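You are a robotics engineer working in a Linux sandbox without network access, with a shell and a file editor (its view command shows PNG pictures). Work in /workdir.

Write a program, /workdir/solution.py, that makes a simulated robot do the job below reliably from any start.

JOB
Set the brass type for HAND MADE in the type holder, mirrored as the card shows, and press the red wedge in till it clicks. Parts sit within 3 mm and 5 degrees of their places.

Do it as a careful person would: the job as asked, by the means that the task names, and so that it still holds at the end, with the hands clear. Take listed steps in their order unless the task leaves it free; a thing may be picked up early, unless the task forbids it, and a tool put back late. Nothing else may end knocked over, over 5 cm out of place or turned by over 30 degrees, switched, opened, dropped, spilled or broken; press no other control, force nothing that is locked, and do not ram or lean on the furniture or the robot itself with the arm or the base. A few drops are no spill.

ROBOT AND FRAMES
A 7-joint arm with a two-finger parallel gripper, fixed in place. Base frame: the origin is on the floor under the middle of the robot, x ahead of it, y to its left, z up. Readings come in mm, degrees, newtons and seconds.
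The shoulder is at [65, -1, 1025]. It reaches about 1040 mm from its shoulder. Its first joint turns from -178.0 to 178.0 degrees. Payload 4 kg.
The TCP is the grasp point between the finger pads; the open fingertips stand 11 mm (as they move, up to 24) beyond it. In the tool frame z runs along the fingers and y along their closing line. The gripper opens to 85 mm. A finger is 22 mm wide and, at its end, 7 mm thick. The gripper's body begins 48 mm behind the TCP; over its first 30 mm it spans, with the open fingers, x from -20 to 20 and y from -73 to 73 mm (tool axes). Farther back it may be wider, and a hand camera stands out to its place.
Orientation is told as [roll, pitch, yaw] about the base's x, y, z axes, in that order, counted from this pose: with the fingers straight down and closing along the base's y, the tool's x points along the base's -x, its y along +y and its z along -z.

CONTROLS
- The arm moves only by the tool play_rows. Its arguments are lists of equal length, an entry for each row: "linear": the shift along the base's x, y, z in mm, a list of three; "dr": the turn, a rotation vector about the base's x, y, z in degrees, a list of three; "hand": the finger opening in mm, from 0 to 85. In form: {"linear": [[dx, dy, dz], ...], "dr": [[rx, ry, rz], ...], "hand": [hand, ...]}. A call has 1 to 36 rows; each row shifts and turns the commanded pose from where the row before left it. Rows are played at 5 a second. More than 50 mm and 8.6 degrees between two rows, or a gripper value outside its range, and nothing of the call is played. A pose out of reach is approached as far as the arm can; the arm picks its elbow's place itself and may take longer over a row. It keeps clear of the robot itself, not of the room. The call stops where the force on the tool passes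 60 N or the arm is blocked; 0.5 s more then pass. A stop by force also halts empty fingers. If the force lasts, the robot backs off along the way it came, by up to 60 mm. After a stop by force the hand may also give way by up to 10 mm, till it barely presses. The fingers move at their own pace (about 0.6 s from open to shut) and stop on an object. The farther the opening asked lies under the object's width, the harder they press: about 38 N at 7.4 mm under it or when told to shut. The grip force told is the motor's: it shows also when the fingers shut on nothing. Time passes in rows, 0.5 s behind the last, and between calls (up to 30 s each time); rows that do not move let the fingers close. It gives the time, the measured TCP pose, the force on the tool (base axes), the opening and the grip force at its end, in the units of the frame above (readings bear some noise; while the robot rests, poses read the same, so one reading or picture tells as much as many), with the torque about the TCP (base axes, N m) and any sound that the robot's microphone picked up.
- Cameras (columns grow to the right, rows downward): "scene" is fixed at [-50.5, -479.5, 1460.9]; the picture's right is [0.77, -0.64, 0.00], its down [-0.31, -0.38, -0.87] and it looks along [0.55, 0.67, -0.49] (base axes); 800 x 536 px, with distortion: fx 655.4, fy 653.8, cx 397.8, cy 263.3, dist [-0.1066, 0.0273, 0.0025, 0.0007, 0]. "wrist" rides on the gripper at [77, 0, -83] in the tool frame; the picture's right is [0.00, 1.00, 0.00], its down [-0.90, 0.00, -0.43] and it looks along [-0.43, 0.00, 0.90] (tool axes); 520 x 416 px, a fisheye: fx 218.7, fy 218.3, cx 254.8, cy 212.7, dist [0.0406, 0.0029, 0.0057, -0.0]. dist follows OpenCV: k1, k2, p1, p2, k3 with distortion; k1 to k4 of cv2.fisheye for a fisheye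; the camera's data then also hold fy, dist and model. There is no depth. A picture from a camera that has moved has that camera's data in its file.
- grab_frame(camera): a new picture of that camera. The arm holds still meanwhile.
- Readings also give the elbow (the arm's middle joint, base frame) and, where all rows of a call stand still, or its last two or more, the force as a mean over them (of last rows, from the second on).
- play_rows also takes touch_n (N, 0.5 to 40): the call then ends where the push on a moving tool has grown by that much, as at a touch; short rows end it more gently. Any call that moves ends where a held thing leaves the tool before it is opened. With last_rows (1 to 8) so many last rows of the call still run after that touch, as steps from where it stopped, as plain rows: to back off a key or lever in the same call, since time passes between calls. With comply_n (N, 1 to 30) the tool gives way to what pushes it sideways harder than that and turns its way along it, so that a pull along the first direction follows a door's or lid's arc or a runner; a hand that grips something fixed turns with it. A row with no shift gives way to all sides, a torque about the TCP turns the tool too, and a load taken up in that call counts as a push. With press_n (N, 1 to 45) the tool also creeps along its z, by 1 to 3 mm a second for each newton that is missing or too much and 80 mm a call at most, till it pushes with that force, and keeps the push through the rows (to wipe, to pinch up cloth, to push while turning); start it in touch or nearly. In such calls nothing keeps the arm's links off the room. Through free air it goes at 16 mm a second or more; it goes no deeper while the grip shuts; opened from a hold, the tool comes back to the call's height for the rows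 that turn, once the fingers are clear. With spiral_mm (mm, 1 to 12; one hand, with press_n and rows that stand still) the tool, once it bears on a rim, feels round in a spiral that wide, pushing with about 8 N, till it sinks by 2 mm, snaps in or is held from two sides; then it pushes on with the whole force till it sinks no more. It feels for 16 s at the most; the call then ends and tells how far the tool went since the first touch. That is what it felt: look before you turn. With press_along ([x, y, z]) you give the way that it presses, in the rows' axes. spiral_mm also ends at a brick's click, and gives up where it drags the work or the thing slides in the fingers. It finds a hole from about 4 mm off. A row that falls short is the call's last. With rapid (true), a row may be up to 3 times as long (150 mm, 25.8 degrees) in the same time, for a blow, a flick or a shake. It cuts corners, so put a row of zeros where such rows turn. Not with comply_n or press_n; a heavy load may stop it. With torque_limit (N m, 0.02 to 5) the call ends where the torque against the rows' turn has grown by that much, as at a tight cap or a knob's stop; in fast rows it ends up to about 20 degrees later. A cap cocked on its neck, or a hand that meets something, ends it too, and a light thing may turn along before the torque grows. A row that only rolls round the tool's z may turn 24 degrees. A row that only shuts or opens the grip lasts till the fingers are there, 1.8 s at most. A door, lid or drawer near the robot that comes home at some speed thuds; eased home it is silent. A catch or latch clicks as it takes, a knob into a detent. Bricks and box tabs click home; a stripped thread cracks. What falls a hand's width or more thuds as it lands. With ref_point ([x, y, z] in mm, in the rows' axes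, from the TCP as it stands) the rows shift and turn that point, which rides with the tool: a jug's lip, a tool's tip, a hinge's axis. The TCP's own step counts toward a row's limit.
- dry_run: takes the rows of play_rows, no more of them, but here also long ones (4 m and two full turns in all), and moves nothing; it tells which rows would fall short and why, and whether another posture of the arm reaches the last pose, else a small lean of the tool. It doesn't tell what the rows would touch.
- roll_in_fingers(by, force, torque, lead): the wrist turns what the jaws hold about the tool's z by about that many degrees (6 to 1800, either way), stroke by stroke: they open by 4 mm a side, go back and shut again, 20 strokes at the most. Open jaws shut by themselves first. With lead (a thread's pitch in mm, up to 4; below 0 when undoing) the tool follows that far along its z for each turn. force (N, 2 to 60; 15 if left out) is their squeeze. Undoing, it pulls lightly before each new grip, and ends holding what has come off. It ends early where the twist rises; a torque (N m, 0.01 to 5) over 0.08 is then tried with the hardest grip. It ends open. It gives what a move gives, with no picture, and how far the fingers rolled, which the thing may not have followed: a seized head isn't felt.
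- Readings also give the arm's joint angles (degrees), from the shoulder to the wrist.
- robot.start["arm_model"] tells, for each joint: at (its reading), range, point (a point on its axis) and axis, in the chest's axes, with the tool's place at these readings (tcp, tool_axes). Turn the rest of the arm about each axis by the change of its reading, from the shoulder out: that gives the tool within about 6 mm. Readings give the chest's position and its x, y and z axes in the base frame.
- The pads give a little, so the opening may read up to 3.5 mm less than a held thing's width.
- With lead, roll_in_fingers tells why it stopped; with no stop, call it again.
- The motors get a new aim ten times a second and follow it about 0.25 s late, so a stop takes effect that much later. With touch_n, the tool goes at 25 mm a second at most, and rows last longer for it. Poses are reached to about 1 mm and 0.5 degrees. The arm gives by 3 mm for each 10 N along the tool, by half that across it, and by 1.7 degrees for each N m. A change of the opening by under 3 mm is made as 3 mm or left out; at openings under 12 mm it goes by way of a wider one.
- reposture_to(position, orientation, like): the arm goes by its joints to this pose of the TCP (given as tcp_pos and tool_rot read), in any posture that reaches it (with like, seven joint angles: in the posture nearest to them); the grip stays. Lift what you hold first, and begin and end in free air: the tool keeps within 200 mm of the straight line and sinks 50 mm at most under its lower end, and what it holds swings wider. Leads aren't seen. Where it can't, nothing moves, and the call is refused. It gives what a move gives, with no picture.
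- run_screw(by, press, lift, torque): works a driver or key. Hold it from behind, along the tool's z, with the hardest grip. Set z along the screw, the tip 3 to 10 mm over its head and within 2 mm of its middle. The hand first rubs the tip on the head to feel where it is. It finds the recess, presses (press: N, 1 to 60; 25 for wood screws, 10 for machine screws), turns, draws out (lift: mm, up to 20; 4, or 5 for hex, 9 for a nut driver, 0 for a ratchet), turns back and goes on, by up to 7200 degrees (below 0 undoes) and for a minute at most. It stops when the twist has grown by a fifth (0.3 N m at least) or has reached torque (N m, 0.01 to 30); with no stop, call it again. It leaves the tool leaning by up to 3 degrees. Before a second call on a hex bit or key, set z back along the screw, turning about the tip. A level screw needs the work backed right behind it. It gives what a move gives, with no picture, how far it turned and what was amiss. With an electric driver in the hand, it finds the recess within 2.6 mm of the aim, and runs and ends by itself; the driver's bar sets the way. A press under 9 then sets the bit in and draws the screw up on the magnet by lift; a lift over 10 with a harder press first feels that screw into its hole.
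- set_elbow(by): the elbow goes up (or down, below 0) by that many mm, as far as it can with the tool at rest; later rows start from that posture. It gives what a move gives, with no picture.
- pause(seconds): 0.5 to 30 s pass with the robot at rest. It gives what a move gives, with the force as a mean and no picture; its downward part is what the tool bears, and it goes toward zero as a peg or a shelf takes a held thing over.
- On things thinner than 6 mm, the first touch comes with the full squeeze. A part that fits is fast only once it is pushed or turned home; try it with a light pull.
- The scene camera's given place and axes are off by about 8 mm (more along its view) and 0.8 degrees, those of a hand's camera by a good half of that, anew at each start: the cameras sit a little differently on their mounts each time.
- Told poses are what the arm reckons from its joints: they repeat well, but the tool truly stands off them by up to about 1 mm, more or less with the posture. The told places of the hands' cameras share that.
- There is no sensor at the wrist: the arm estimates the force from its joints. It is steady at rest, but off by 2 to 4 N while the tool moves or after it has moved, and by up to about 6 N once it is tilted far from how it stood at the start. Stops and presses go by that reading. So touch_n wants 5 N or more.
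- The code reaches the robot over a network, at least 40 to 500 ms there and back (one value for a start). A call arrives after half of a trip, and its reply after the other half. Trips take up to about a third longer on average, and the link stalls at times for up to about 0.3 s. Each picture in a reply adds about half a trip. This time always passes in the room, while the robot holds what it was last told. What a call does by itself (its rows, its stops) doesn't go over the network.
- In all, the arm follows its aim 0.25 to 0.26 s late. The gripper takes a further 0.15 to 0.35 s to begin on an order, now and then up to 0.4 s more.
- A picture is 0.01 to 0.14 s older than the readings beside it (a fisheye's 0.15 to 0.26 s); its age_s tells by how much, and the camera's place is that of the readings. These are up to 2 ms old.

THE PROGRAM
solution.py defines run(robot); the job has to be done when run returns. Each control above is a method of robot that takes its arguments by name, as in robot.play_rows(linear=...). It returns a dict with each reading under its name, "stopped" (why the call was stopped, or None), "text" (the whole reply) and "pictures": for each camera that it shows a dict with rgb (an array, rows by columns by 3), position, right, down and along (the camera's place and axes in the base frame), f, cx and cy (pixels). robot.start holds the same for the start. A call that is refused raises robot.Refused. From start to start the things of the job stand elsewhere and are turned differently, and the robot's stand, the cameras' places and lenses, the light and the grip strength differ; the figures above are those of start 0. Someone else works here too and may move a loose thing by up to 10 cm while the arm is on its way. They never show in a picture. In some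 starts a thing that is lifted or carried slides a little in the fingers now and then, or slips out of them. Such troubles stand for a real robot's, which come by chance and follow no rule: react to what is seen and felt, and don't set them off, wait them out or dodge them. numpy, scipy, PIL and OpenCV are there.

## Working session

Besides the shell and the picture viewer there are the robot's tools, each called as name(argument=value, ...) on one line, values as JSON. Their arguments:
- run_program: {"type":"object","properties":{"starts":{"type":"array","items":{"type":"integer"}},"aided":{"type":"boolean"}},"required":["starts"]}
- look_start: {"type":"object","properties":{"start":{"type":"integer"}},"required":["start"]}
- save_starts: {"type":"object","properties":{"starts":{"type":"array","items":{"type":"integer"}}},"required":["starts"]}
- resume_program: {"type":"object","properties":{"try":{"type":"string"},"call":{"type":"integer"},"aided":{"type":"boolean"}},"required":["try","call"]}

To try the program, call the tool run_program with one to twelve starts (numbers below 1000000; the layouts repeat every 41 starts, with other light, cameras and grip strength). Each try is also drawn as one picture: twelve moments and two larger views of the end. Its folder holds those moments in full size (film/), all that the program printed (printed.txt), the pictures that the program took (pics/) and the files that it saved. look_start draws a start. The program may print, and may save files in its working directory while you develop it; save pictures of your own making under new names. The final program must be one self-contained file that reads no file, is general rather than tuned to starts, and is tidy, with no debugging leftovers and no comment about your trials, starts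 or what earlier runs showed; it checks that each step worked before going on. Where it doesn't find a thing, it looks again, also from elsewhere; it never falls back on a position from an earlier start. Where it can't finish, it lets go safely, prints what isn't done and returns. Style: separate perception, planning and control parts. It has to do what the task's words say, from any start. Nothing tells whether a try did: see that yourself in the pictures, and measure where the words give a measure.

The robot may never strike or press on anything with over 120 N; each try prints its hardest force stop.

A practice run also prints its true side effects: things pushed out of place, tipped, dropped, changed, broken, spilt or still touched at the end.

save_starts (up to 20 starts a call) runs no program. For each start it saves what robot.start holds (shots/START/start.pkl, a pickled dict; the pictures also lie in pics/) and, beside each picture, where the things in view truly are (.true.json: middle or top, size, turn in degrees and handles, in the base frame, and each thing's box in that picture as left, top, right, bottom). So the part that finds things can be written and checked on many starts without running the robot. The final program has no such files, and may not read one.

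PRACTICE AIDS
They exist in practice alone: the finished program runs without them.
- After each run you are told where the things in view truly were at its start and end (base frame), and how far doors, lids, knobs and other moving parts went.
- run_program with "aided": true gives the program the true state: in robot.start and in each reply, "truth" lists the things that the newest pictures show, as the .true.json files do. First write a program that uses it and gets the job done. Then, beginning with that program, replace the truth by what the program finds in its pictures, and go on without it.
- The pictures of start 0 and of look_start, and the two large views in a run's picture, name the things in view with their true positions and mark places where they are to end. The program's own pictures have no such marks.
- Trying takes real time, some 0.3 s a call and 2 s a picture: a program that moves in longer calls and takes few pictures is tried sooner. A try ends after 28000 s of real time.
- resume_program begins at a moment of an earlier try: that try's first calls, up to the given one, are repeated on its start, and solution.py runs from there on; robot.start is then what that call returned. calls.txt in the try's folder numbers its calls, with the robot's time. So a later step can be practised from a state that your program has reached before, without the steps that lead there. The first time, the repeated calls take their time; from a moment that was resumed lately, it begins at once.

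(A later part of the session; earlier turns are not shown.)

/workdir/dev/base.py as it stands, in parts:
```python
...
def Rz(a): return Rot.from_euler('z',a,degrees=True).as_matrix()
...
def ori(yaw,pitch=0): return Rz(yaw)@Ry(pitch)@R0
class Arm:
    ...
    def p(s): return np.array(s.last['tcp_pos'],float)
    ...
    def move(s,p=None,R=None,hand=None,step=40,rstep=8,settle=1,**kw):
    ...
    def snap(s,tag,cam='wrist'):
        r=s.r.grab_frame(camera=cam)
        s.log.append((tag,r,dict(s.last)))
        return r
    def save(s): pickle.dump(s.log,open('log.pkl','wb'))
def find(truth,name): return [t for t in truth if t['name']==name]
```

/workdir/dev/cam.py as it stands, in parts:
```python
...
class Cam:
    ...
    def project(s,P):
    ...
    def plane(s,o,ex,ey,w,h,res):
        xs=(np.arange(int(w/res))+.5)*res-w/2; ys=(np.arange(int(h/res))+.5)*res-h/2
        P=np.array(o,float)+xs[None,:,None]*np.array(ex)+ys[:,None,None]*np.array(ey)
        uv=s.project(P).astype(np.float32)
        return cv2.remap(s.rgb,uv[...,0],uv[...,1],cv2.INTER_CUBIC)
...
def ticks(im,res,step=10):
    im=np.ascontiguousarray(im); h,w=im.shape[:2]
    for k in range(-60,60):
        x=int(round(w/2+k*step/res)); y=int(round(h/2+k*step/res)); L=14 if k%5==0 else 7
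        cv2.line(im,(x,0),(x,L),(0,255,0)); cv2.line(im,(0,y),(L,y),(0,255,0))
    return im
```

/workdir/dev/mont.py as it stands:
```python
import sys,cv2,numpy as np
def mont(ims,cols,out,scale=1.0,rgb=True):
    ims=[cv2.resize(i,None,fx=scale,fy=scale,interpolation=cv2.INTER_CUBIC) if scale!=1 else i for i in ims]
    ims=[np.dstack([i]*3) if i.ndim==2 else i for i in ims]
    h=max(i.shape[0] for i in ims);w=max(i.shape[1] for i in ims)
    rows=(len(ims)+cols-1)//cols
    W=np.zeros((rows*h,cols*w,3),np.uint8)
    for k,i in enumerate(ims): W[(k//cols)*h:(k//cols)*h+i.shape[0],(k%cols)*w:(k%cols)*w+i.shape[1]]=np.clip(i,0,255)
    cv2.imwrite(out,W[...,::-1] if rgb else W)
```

View /workdir/pics/a.png

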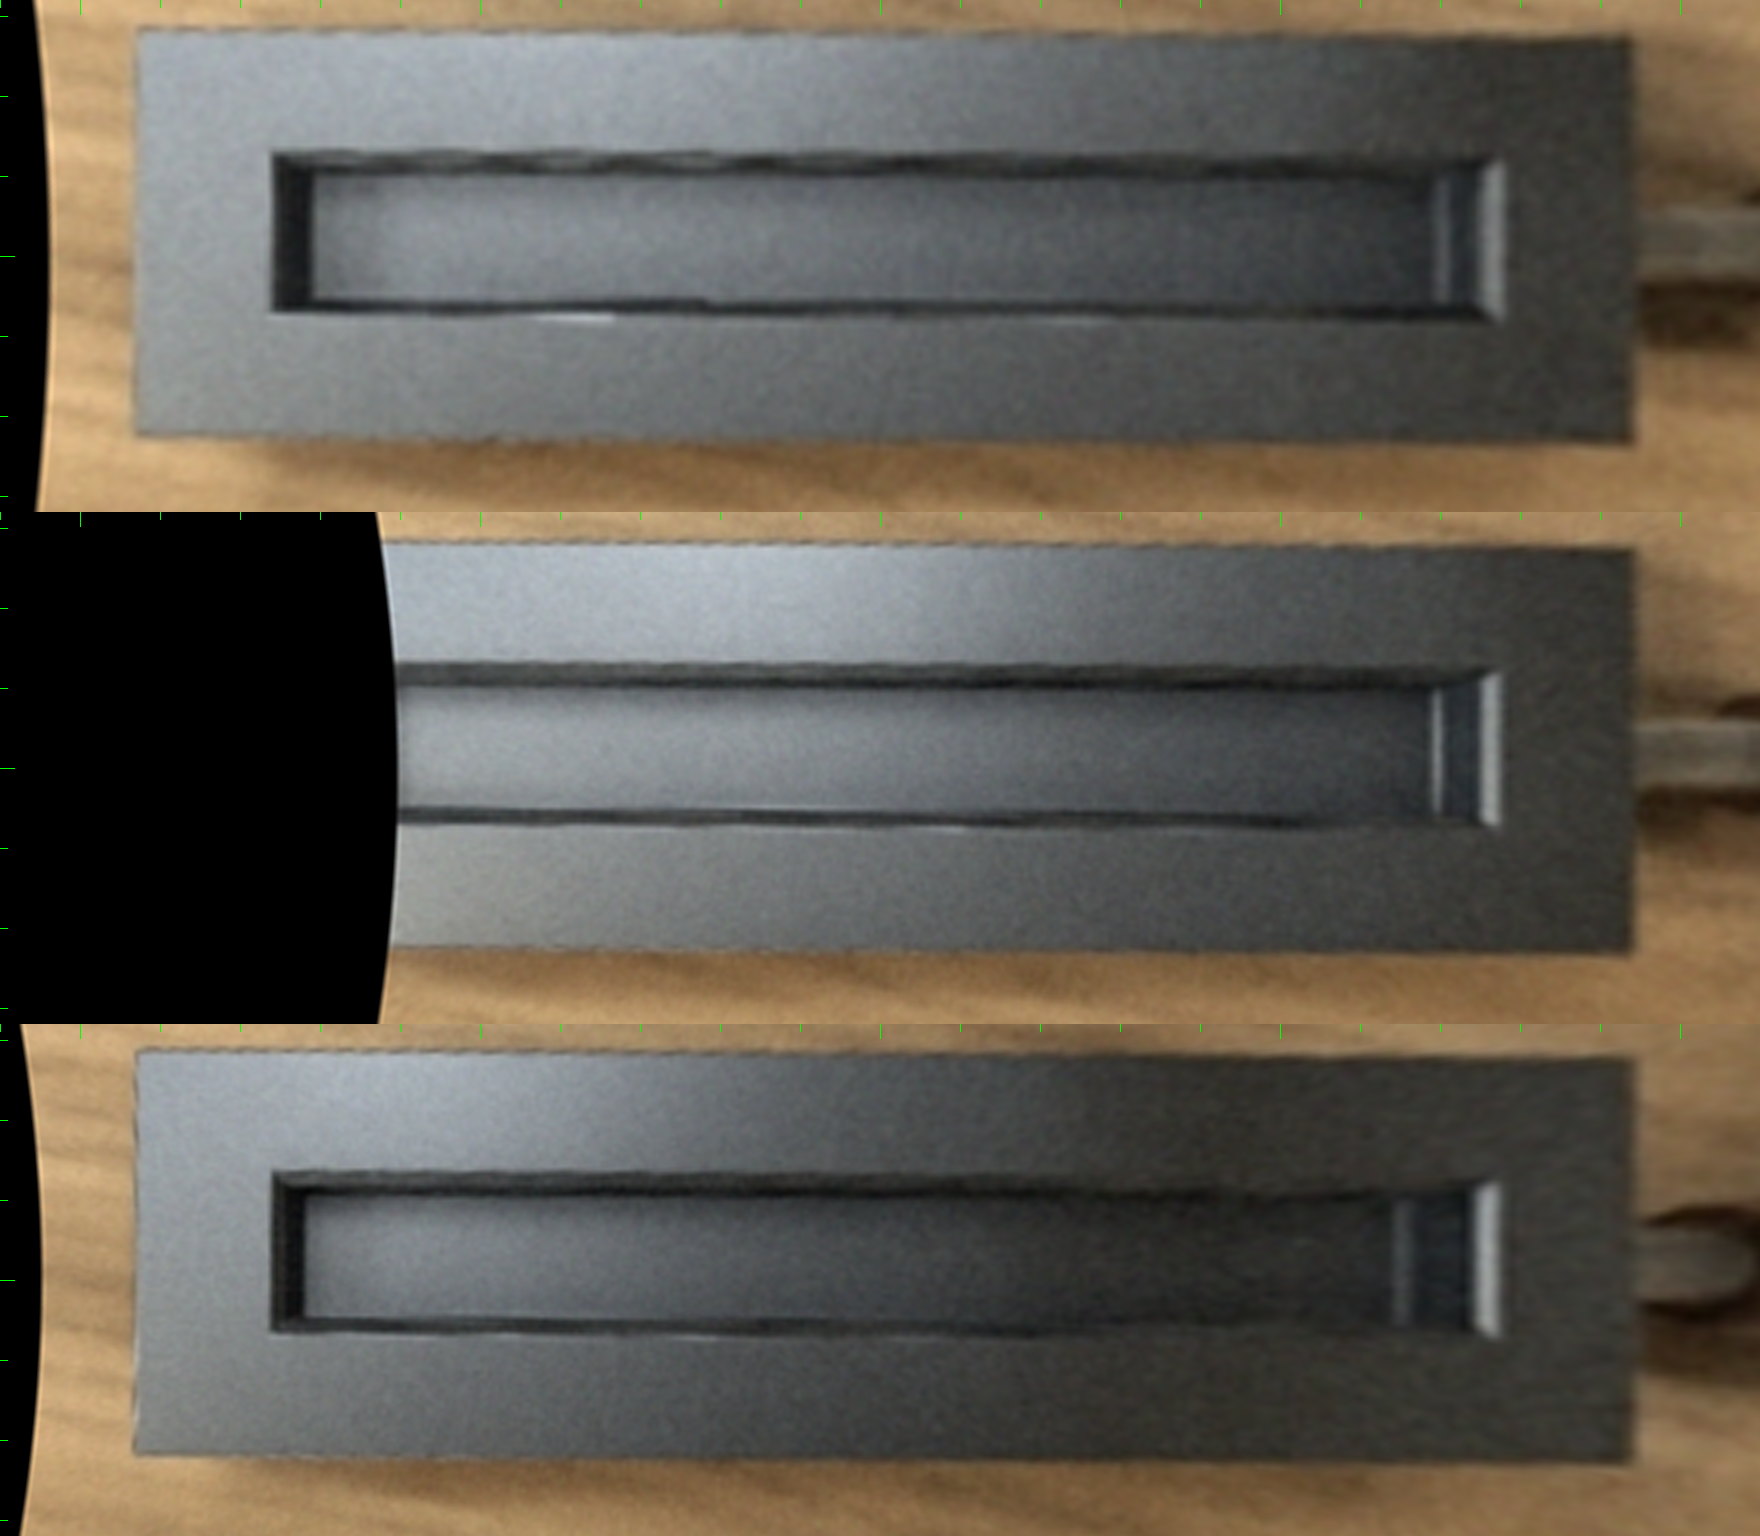

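View /workdir/pics/b.png

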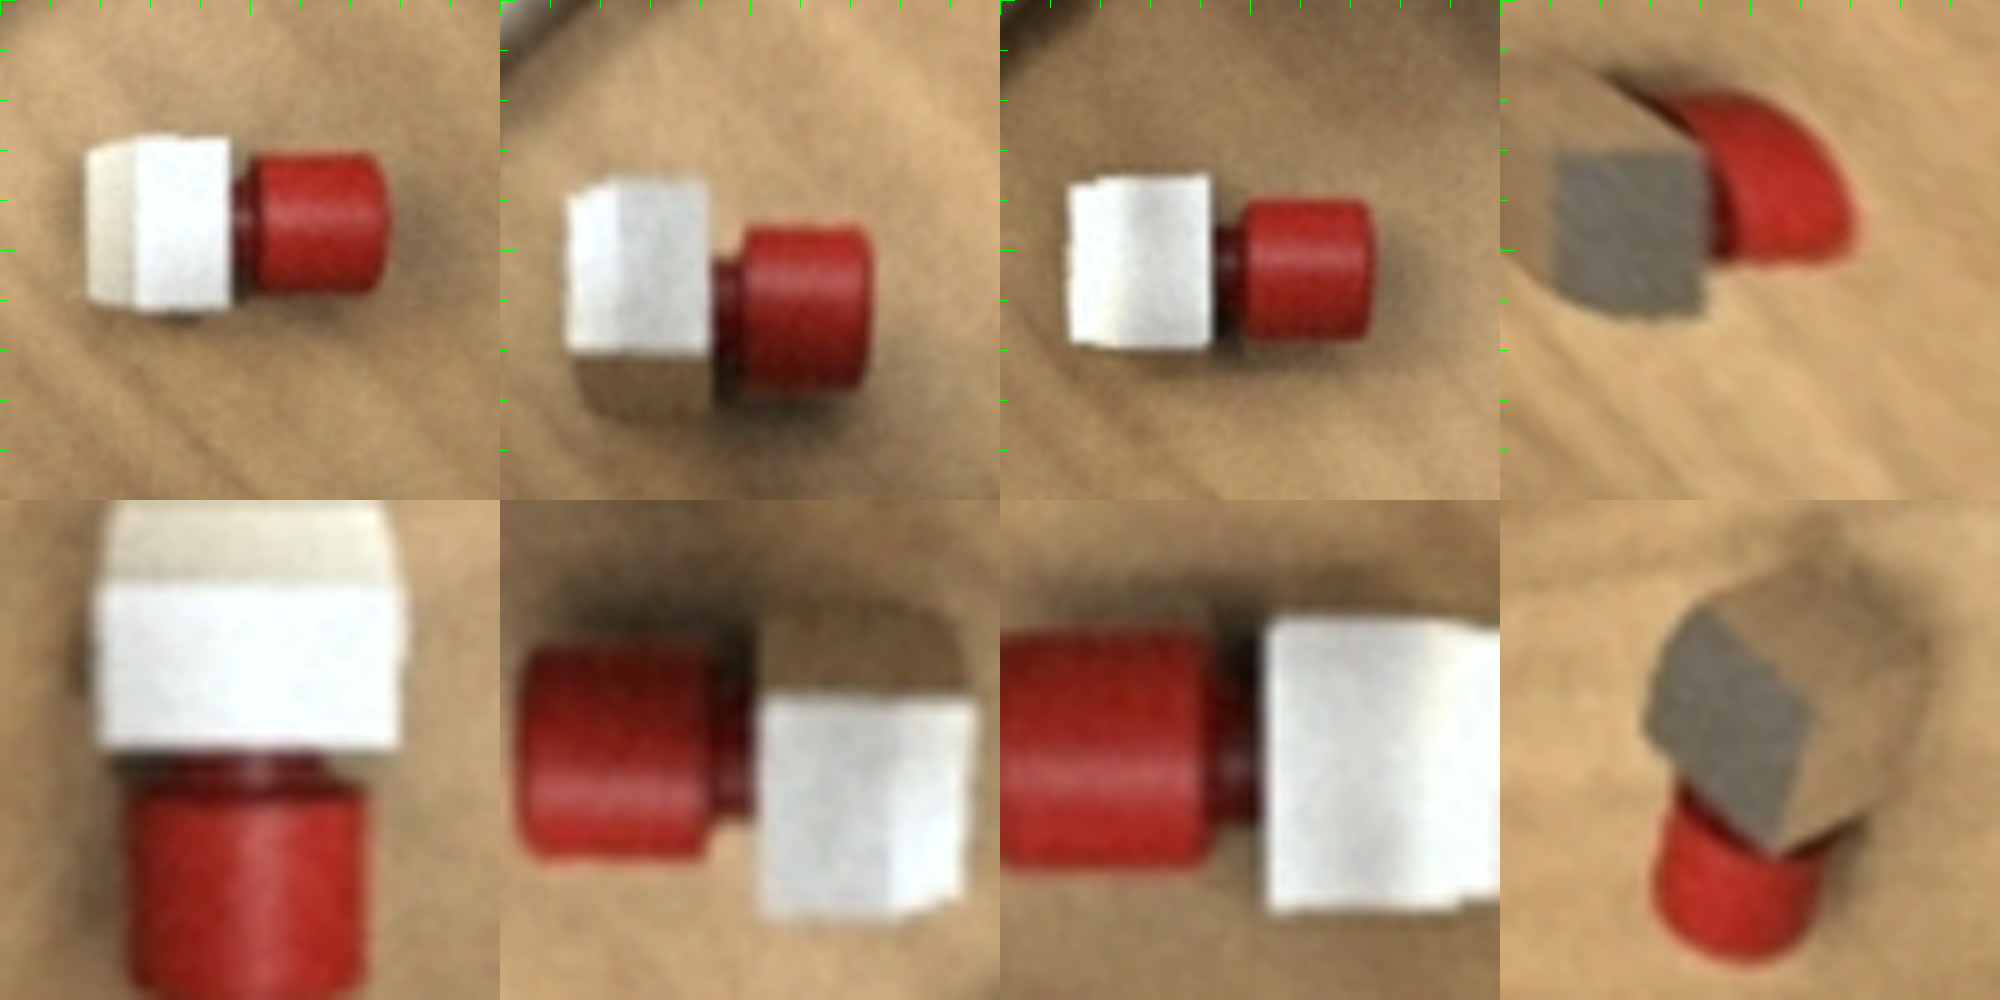

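```bash
cd /workdir; python3 -c "
import pickle,sys; sys.path.insert(0,'dev')
from mont import *; from cam import *
ims=[]
for i in range(41):
    s=pickle.load(open(f'shots/{i}/start.pkl','rb')); c=Cam(s['pictures']['scene']); p=np.array(s['tcp_pos'])
    d=p+[0,0,100]-c.pos; d/=np.linalg.norm(d); uv=c.project(p+[0,0,200])
    print(i,d.round(2),uv.round(),end=' | ')
    if abs(d[1])>0.9 and 0<uv[0]<800 and 0<uv[1]<536 and len(ims)<4: ims.append(ticks(c.plane(p+[0,0,100],[-1,0,0],[0,0,-1],240,300,0.5),0.5)); print('*',end='')
mont(ims,4,'pics/a.png')
"
```

```text
0 [ 0.21  0.95 -0.24] [58. 25.] | *1 [ 0.72 -0.26 -0.64] [632.  80.] | 2 [ 0.83 -0.3  -0.46] [523. 106.] | 3 [ 0.89 -0.05 -0.45] [502. -66.] | 4 [-0.24  0.77 -0.59] [286.  59.] | 5 [-0.28  0.77 -0.57] [275.  75.] | 6 [-0.26  0.88 -0.39] [294.  24.] | 7 [-0.45  0.86 -0.23] [114.  14.] | 8 [-0.43  0.79 -0.44] [134.  16.] | 9 [ 0.74 -0.24 -0.63] [476. 182.] | 10 [ 0.84 -0.36 -0.41] [468. -11.] | 11 [-0.43  0.82 -0.38] [320.  -1.] | 12 [ 0.09  0.92 -0.38] [122.  13.] | *13 [ 0.72 -0.34 -0.61] [592.  59.] | 14 [ 0.71 -0.42 -0.56] [703.  13.] | 15 [-0.23  0.91 -0.34] [294.  33.] | *16 [-0.35  0.7  -0.62] [134.  81.] | 17 [ 0.89  0.03 -0.45] [505.  15.] | 18 [-0.21  0.92 -0.33] [238.  60.] | *19 [-0.39  0.85 -0.35] [351. -50.] | 20 [ 0.83 -0.34 -0.45] [590. -12.] | 21 [ 0.88 -0.1  -0.47] [546.  17.] | 22 [-0.56  0.79 -0.25] [152.  -3.] | 23 [ 0.84 -0.45 -0.29] [590.  68.] | 24 [ 0.69 -0.59 -0.41] [350.  68.] | 25 [ 0.71 -0.29 -0.64] [558. 112.] | 26 [ 0.89 -0.25 -0.39] [654. -25.] | 27 [ 0.81 -0.44 -0.38] [545.  30.] | 28 [ 0.9  -0.19 -0.38] [695.  15.] | 29 [ 0.93 -0.24 -0.29] [459. -26.] | 30 [ 0.52 -0.53 -0.67] [662. 239.] | 31 [ 0.85 -0.19 -0.49] [541.  23.] | 32 [ 0.42 -0.47 -0.78] [681. 310.] | 33 [ 0.87  0.14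 -0.47] [391. 171.] | 34 [-0.42  0.69 -0.59] [239.  54.] | 35 [-0.46  0.79 -0.41] [63. 72.] | 36 [ 0.8  -0.35 -0.49] [628. -81.] | 37 [-0.57  0.72 -0.39] [147.  28.] | 38 [ 0.87 -0.12 -0.48] [551. -51.] | 39 [ 0.92 -0.13 -0.38] [469. -12.] | 40 [-0.48  0.67 -0.57] [215.  41.] | 
```

View /workdir/pics/a.png

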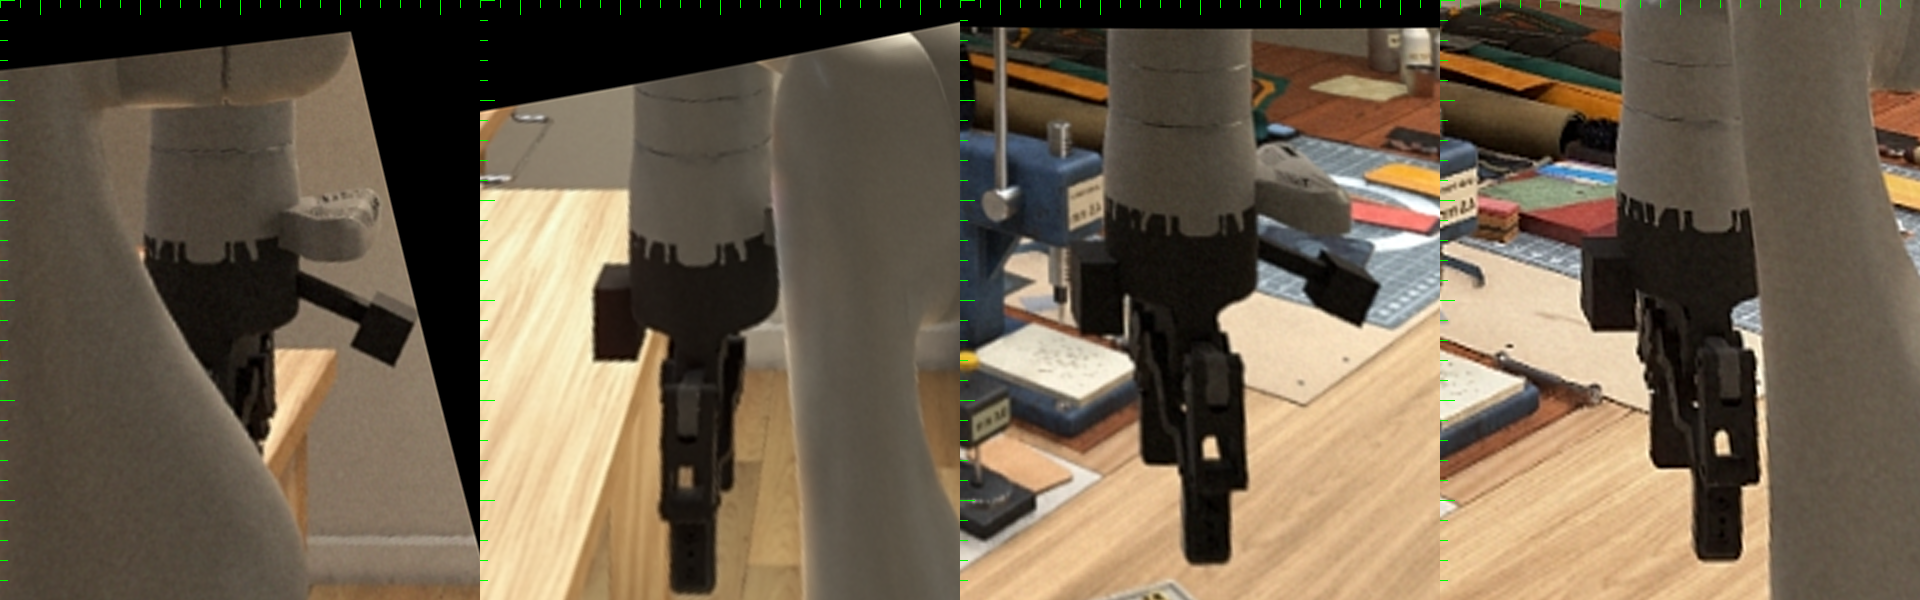

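```bash
cd /workdir; cat > dev/e2.py <<'E'
CAM=np.array([77.,0,-83])
def go(a,p,yaw,pitch=0,hand=None):
    # interpolate yaw as a number
    y0=getattr(a,'yaw',0.); n=int(np.ceil(abs(yaw-y0)/120)); p0=a.p
    for k in range(1,n):
        a.move(p0+(np.array(p)-p0)*k/n,ori(y0+(yaw-y0)*k/n,0),hand)
    a.yaw=yaw
    return a.move(p,ori(yaw,pitch),hand)
def camat(a,c,yaw,pitch=0):
    return go(a,np.array(c)-ori(yaw,pitch)@CAM,yaw,pitch)
def touch(a,tag,z0,depth=25):
    a.move([a.p[0],a.p[1],z0]); r=a.r.pause(seconds=0.5); f0=np.array(r['ft_force']); print(tag,'start',r['tcp_pos'],r['ft_force'],r['grip_width'])
    a.last=r
    r=a.move(a.p-[0,0,depth],step=1.0,touch_n=6,settle=0); print(r['text'])
    for k in range(4):
        r=a.last=a.r.pause(seconds=0.5); print('   ',r['tcp_pos'],r['ft_force'])
        a.last=a.r.play_rows(linear=[[0,0,-0.7],[0,0,0]],dr=[[0,0,0]]*2,hand=[a.hand]*2)
    a.move(a.p+[0,0,40])
def run(robot):
    a=Arm(robot); T=robot.start['truth']
    h=find(T,'type holder')[0]; w=find(T,'locking wedge')[0]; tr=find(T,'type tray')[0]
    c=np.array(tr['centre']); c[2]=0
    for k,(yaw,pitch,off,z) in enumerate([(0,0,0,1100),(0,0,-50,1050),(-90,0,0,1100),(-90,0,-50,1050),(-90,-25,0,1100),(-90,25,-90,1100),(-180,0,0,1100),(-180,0,-50,1050),(-270,0,0,1100),(-270,0,-50,1050)]):
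        u=Rz(yaw)[:,0]; camat(a,c+u*off+[0,0,z],yaw,pitch); a.snap(f't{k}')
    go(a,[c[0],c[1],1020],-90)
    for b in T:
        if 'block' in b['name']:
            camat(a,[b['centre'][0],b['centre'][1],985],-90,-25); a.snap('b_'+b['name'])
    go(a,a.p+[0,0,80],-90,0,hand=0)
    go(a,[409,343,960],-90)
    touch(a,'tray closed',930)
    go(a,[409,343,1020],-90)
    hy=h['yaw']; u=Rz(hy)[:,0]; v=Rz(hy)[:,1]; c=np.array(h['centre'])-u*55; c[2]=0
    go(a,c+[0,0,1020],hy,0)
    go(a,c+u*80+v*15+[0,0,980],hy); touch(a,'holder closed',960)
    a.move(hand=17,settle=4); go(a,c+u*30+[0,0,980],hy); touch(a,'holder 17',960)
    a.move(hand=30,settle=4); touch(a,'holder 30',960)
    a.move(hand=85,settle=4)
    for k,(off,side,z,pitch) in enumerate([(0,0,1100,0),(-60,0,1010,-25),(-60,-30,1010,-25),(0,0,1010,-25),(60,0,1010,-25),(-20,0,985,-25)]):
        camat(a,c+u*off+v*side+[0,0,z],hy,pitch); a.snap(f'h{k}')
    go(a,a.p+[0,0,80],hy)
    c=np.array(w['centre']); c[2]=0; wy=w['yaw']
    go(a,[c[0],c[1],1040],-90)
    for k,(d,z) in enumerate([((0,0),990),((-35,-38),990),((-50,0),985)]):
        camat(a,c+[d[0],d[1],z],-90,-25); a.snap(f'w{k}')
    go(a,a.p+[0,0,80],-90)
    a.save()
E
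cat dev/base.py dev/e2.py > solution.py
```

```text
(no output)
```

run_program(starts=[0], aided=true)

```text
start 0: the program ran to its end; ended at 163 s after 124 calls; force stops 0; side effects: none; picture: runs/006_start0/film.png
truly, at the start (base frame, mm): type holder middle [422.0, -24.0, 903.0], turned -79.0 degrees; letter h type block middle [437.0, 316.0, 902.0], turned -87.0 degrees; letter a type block middle [380.0, 424.0, 902.0], turned 94.0 degrees; letter n type block middle [493.0, 371.0, 902.0], turned -94.0 degrees; letter d type block middle [382.0, 262.0, 902.0], turned -88.0 degrees; blank type block middle [436.0, 424.0, 900.0], turned -85.0 degrees; letter m type block middle [494.0, 263.0, 902.0], turned -93.0 degrees; letter a type block middle [437.0, 370.0, 902.0], turned -86.0 degrees; letter d type block middle [492.0, 425.0, 902.0], turned 87.0 degrees; letter e type block middle [381.0, 316.0, 902.0], turned -2.0 degrees; locking wedge middle [447.0, 180.0, 893.0], turned -42.0 degrees; letter t type block middle [381.0, 370.0, 902.0], turned -93.0 degrees; type tray middle [437.0, 343.0, 889.0], turned -90.0 degrees; letter l type block middle [438.0, 262.0, 902.0], turned 92.0 degrees; letter k type block middle [493.0, 317.0, 902.0], turned -86.0 degrees
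truly, at the end (base frame, mm): type holder middle [422.0, -24.0, 903.0], turned -79.0 degrees; letter h type block middle [437.0, 316.0, 902.0], turned -87.0 degrees; letter a type block middle [380.0, 424.0, 902.0], turned 94.0 degrees; letter n type block middle [493.0, 371.0, 902.0], turned -94.0 degrees; letter d type block middle [382.0, 262.0, 902.0], turned -88.0 degrees; blank type block middle [436.0, 424.0, 900.0], turned -85.0 degrees; letter m type block middle [494.0, 263.0, 902.0], turned -93.0 degrees; letter a type block middle [437.0, 370.0, 902.0], turned -86.0 degrees; letter d type block middle [492.0, 425.0, 902.0], turned 87.0 degrees; letter e type block middle [381.0, 316.0, 902.0], turned -2.0 degrees; locking wedge middle [447.0, 180.0, 893.0], turned -42.0 degrees; letter l type block middle [438.0, 262.0, 902.0], turned 92.0 degrees; setting card middle [586.0, -10.0, 945.0], turned -89.0 degrees; letter k type block middle [493.0, 317.0, 902.0], turned -86.0 degrees; type tray middle [437.0, 343.0, 889.0], turned -90.0 degrees; letter t type block middle [381.0, 370.0, 902.0], turned -93.0 degrees
truly, parts that move: gauge foot slides from 0 (shut) to 16 (open) mm: -0 at the start, -0 to -0 on the way, -0 at the end; gauge lift key slides from 0 (shut) to 16 (open) mm: -0 at the start, -0 to -0 on the way, -0 at the end; burnisher switch turns from 0 (shut) to 50 (open) degrees: -0 at the start, -0 to -0 on the way, -0 at the end
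] [-2.9, -1.3, 1.2]
    [408.4, 342.6, 913.6] [-3.1, -1.5, 3.8]
    [408.4, 342.6, 913.6] [-3.2, -1.5, 3.7]
    [408.4, 342.6, 913.6] [-3.6, -1.9, 5.7]
holder closed start [442.2, -45.8, 960.5] [-2.3, 1.2, -0.3] 0.0
clock: 89.0
tcp_pos: [441.6, -45.5, 944.9]
tool_rot: [-0.2, -0.2, -78.9]
ft_force: [-3.2, 1.8, 2.0]
moment: [-0.12, -0.42, 0.04]
grip_width: 0.0
grip_force: 30.8
joint angles: [20.7, 18.6, 35.7, 107.4, -12.4, 58.0, 121.3]
elbow: [191.1, 42.2, 1422.1]
joints allow a turn about the tool's z of: [350.0, -60.0]
chest position: [0.2, 0.0, 1024.9]
chest axes: [[1.0, 0.0, 0.0], [0.0, 1.0, 0.0], [0.0, 0.0, 1.0]]
stopped in row 19: the force on the tool changed by as much as was asked; the commanded pose now lies on the row's line, as far along as the tool got
    [441.8, -45.6, 944.9] [-2.9, 1.9, 1.6]
    [441.8, -45.6, 944.8] [-3.3, 1.7, 4.1]
    [441.8, -45.6, 944.8] [-3.3, 1.8, 4.1]
    [441.8, -45.6, 944.8] [-3.9, 1.8, 6.3]
holder 17 start [416.7, 0.5, 960.1] [-1.4, -0.1, 1.4] 16.9
clock: 109.7
tcp_pos: [417.4, 0.6, 945.1]
tool_rot: [-0.1, -0.1, -79.0]
ft_force: [-2.3, 0.5, 0.6]
moment: [0.0, -0.5, 0.11]
grip_width: 16.9
grip_force: 0.1
joint angles: [26.4, 14.6, 32.5, 111.9, -9.2, 56.1, 111.5]
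elbow: [160.8, 43.1, 1431.1]
joints allow a turn about the tool's z of: [350.0, -70.0]
chest position: [0.2, 0.0, 1024.9]
chest axes: [[1.0, 0.0, 0.0], [0.0, 1.0, 0.0], [0.0, 0.0, 1.0]]
stopped in row 20: the force on the tool changed by as much as was asked; the commanded pose now lies on the row's line, as far along as the tool got
    [417.4, 0.7, 945.1] [-2.3, 0.8, 0.2]
    [417.4, 0.7, 945.0] [-2.8, 0.6, 2.5]
    [417.4, 0.7, 945.0] [-2.7, 0.7, 2.7]
    [417.8, 0.7, 945.0] [-2.3, 0.9, 4.8]
holder 30 start [416.8, 0.7, 960.0] [-1.4, -0.4, 0.2] 29.9
clock: 129.0
tcp_pos: [417.4, 0.5, 944.4]
tool_rot: [0.0, 0.3, -79.1]
ft_force: [-1.1, -0.2, 1.3]
moment: [0.08, -0.08, 0.12]
grip_width: 29.9
grip_force: 0.0
joint angles: [25.0, 14.5, 31.3, 112.0, -9.4, 56.0, 111.7]
elbow: [160.9, 39.8, 1431.0]
joints allow a turn about the tool's z of: [350.0, -70.0]
chest position: [0.2, 0.0, 1024.9]
chest axes: [[1.0, 0.0, 0.0], [0.0, 1.0, 0.0], [0.0, 0.0, 1.0]]
stopped in row 19: the force on the tool changed by as much as was asked; the commanded pose now lies on the row's line, as far along as the tool got
    [417.5, 0.6, 944.4] [-1.0, -0.2, 1.0]
    [417.6, 0.6, 944.4] [-1.2, 0.0, 3.7]
    [417.6, 0.6, 944.4] [-1.1, 0.0, 3.8]
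    [417.8, 0.7, 944.4] [-1.6, 0.1, 6.0]
```

```bash
cd /workdir; python3 -c "
import pickle,sys; sys.path.insert(0,'dev')
from mont import *; from cam import *
L=pickle.load(open('runs/006_start0/log.pkl','rb'))
T=pickle.load(open('shots/0/start.pkl','rb'))
import json
T=[t for t in json.load(open('shots/0/pics/000_scene.true.json'))['things'] if 'block' in t['name']]
B=[l for l in L if l[0].startswith('b_')]
ims=[]
for l,t in zip(B,T):
    c=Cam(l[1]['pictures']['wrist']); ims.append(ticks(c.top(t['centre'][:2]+[913],t['yaw'],30,30,0.075),0.075,5))
mont(ims,4,'pics/a.png')
mont([l[1]['pictures']['wrist']['rgb'] for l in L if l[0][0] in 'hw'][1:],4,'pics/b.png',0.95)
"
```

```text
(no output)
```

View /workdir/pics/a.png

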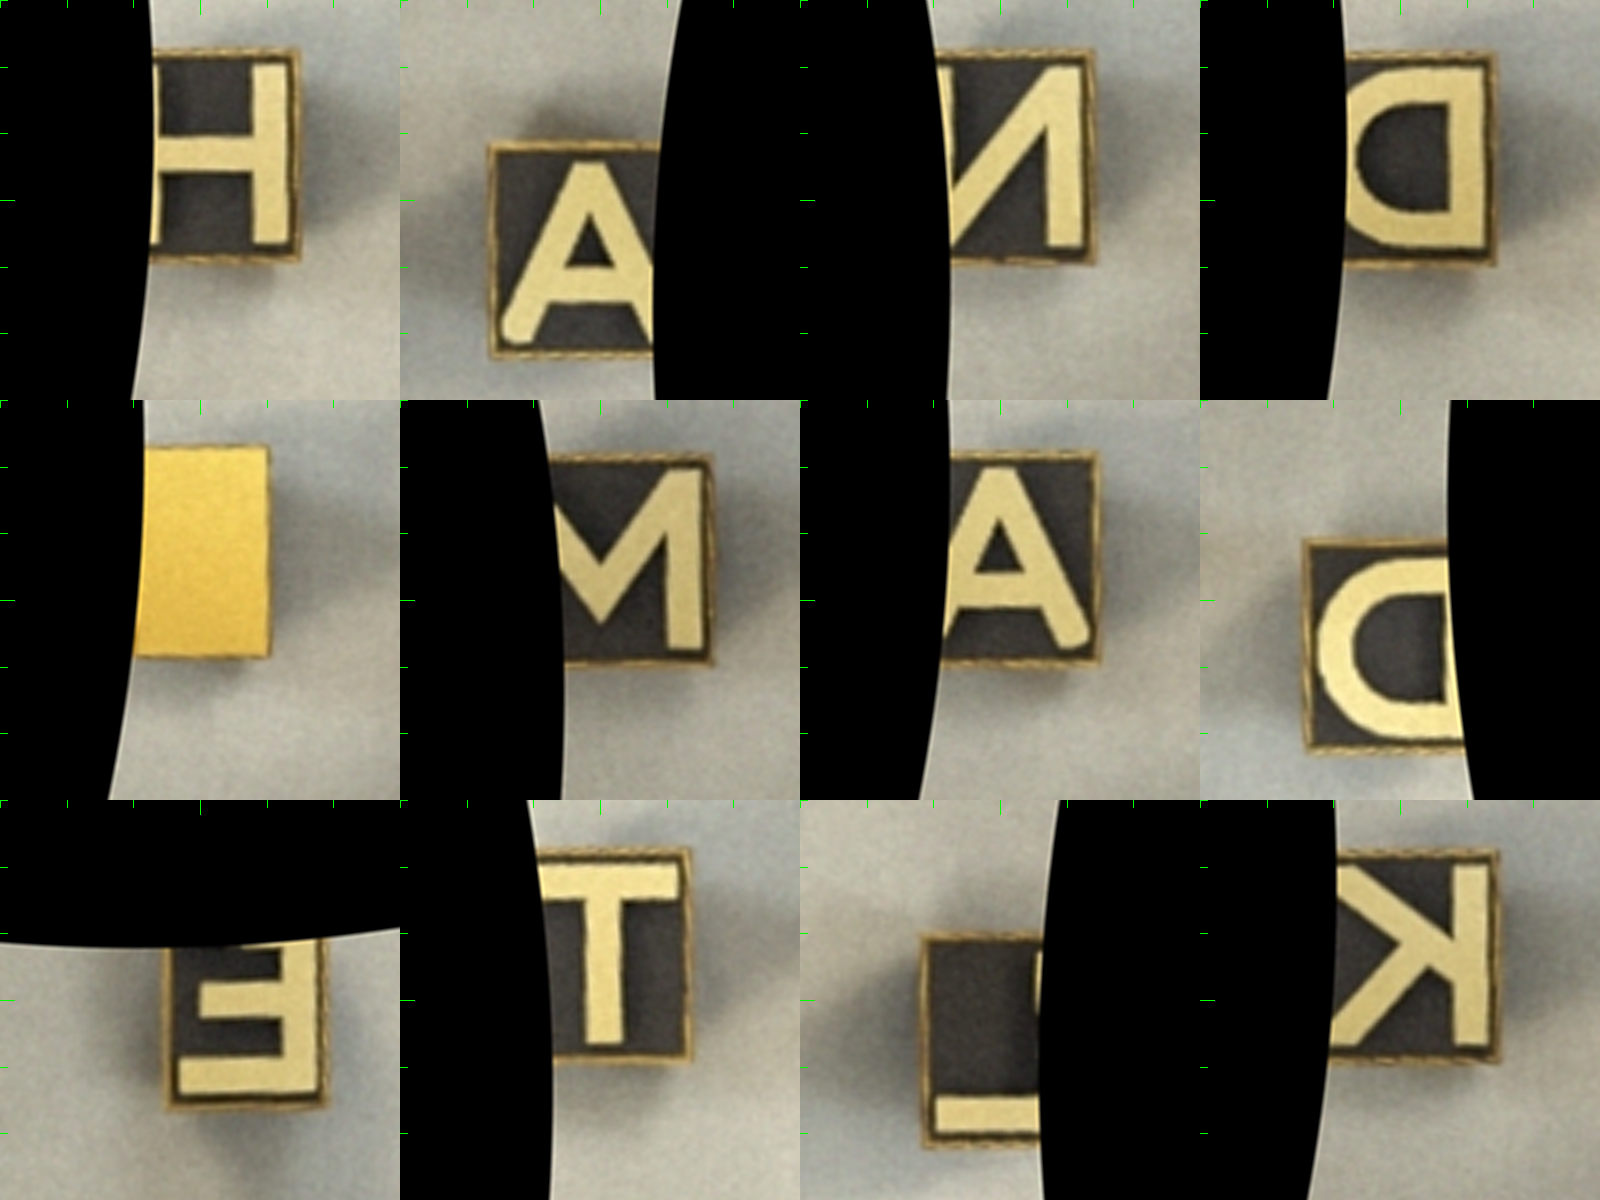

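View /workdir/pics/b.png

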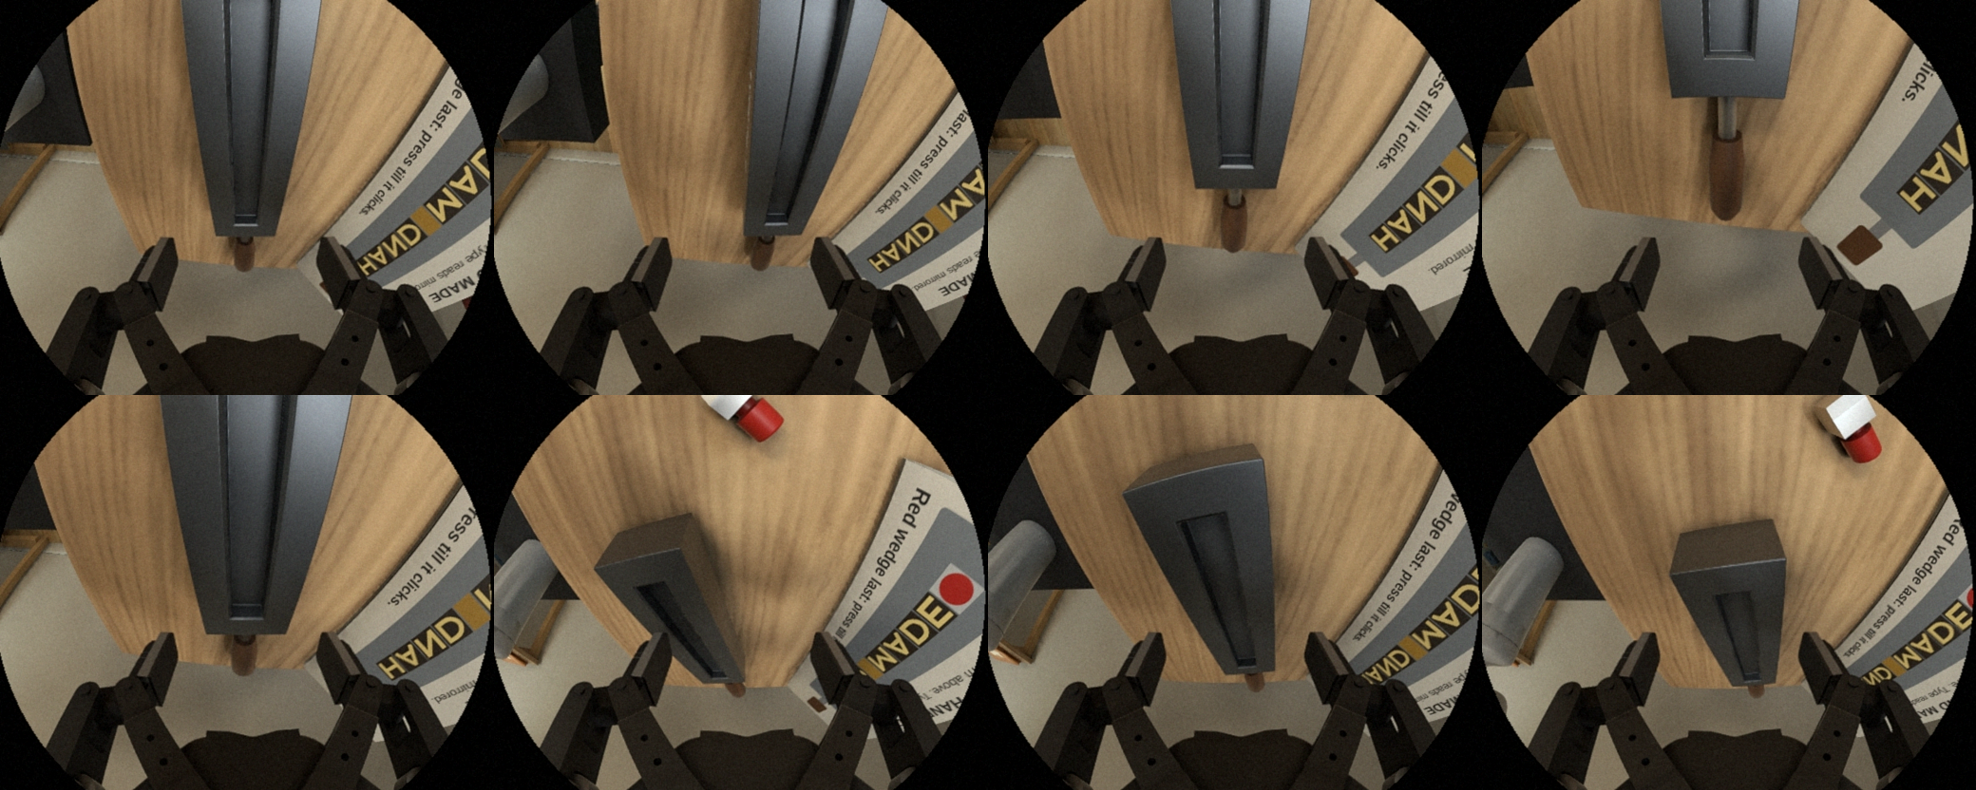

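```bash
cd /workdir; cat > dev/e3.py <<'E'
CAM=np.array([77.,0,-83])
def go(a,p,yaw,pitch=0,hand=None):
    y0=getattr(a,'yaw',0.); n=int(np.ceil(abs(yaw-y0)/120)); p0=a.p
    for k in range(1,n):
        a.move(p0+(np.array(p)-p0)*k/n,ori(y0+(yaw-y0)*k/n,0),hand)
    a.yaw=yaw
    return a.move(p,ori(yaw,pitch),hand,settle=2)
def camat(a,c,yaw,pitch=0):
    return go(a,np.array(c)-ori(yaw,pitch)@CAM,yaw,pitch)
def azim(p): return np.degrees(np.arctan2(p[1],p[0]-60))
def run(robot):
    a=Arm(robot); T={}
    def upd(r):
        for t in r.get('truth',[]): T[t['name']+str(t['centre'])]=t
    upd(robot.start)
    z=a.p[2]
    for k,az in enumerate((80,50,20)):
        p=np.array([60,0,z])+Rz(az)[:,0]*480
        go(a,p,az-90); upd(a.snap(f's{k}'))
    L=list(T.values())
    h=find(L,'type holder')[0]; w=find(L,'locking wedge')[0]
    B=[b for b in L if 'block' in b['name']]
    c=np.mean([b['centre'] for b in B],0); c[2]=0; az=azim(c)
    for k,(dy,z) in enumerate([(-45,1000),(-135,1000),(-225,1000),(-315,1000),(-270,960),(-90,960)]):
        go(a,c+[0,0,z],az+dy); upd(a.snap(f't{k}'))
    if abs(robot.start['tcp_pos'][0]-131.4)<0.2:
        for b in B:
            camat(a,[b['centre'][0],b['centre'][1]+12,985],-90,-25); a.snap('b_'+b['name'])
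        go(a,c+[0,0,1000],-90)
        for d in ([0.3,0,0],[0,0.3,0],[0,0,-0.3],[0,0,0.7],[-0.7,0,0]):
            o=[]
            for k in range(7):
                r=a.last=robot.play_rows(linear=[d,[0,0,0]],dr=[[0,0,0]]*2,hand=[85,85]); o.append(r['tcp_pos'])
            print(d,o)
    go(a,a.p+[0,0,80],a.yaw)
    hy=h['yaw']; u=Rz(hy)[:,0]; c=np.array(h['centre'])-u*55; c[2]=0
    if hy>90: hy-=180; u=-u
    go(a,c+[0,0,1060],hy)
    for k,(off,z) in enumerate([(50,1000),(60,975),(20,975)]):
        go(a,c+u*off+[0,0,z],hy); upd(a.snap(f'h{k}'))
    go(a,a.p+[0,0,80],hy)
    c=np.array(w['centre']); c[2]=0
    camat(a,c+[0,0,1130],hy)
    camat(a,c+[0,0,1040],hy); upd(a.snap('w0'))
    go(a,a.p+[0,0,80],hy)
    a.log.append(('truth',list(T.values()),robot.start))
    a.save()
E
cat dev/base.py dev/e3.py > solution.py
```

```text
(no output)
```

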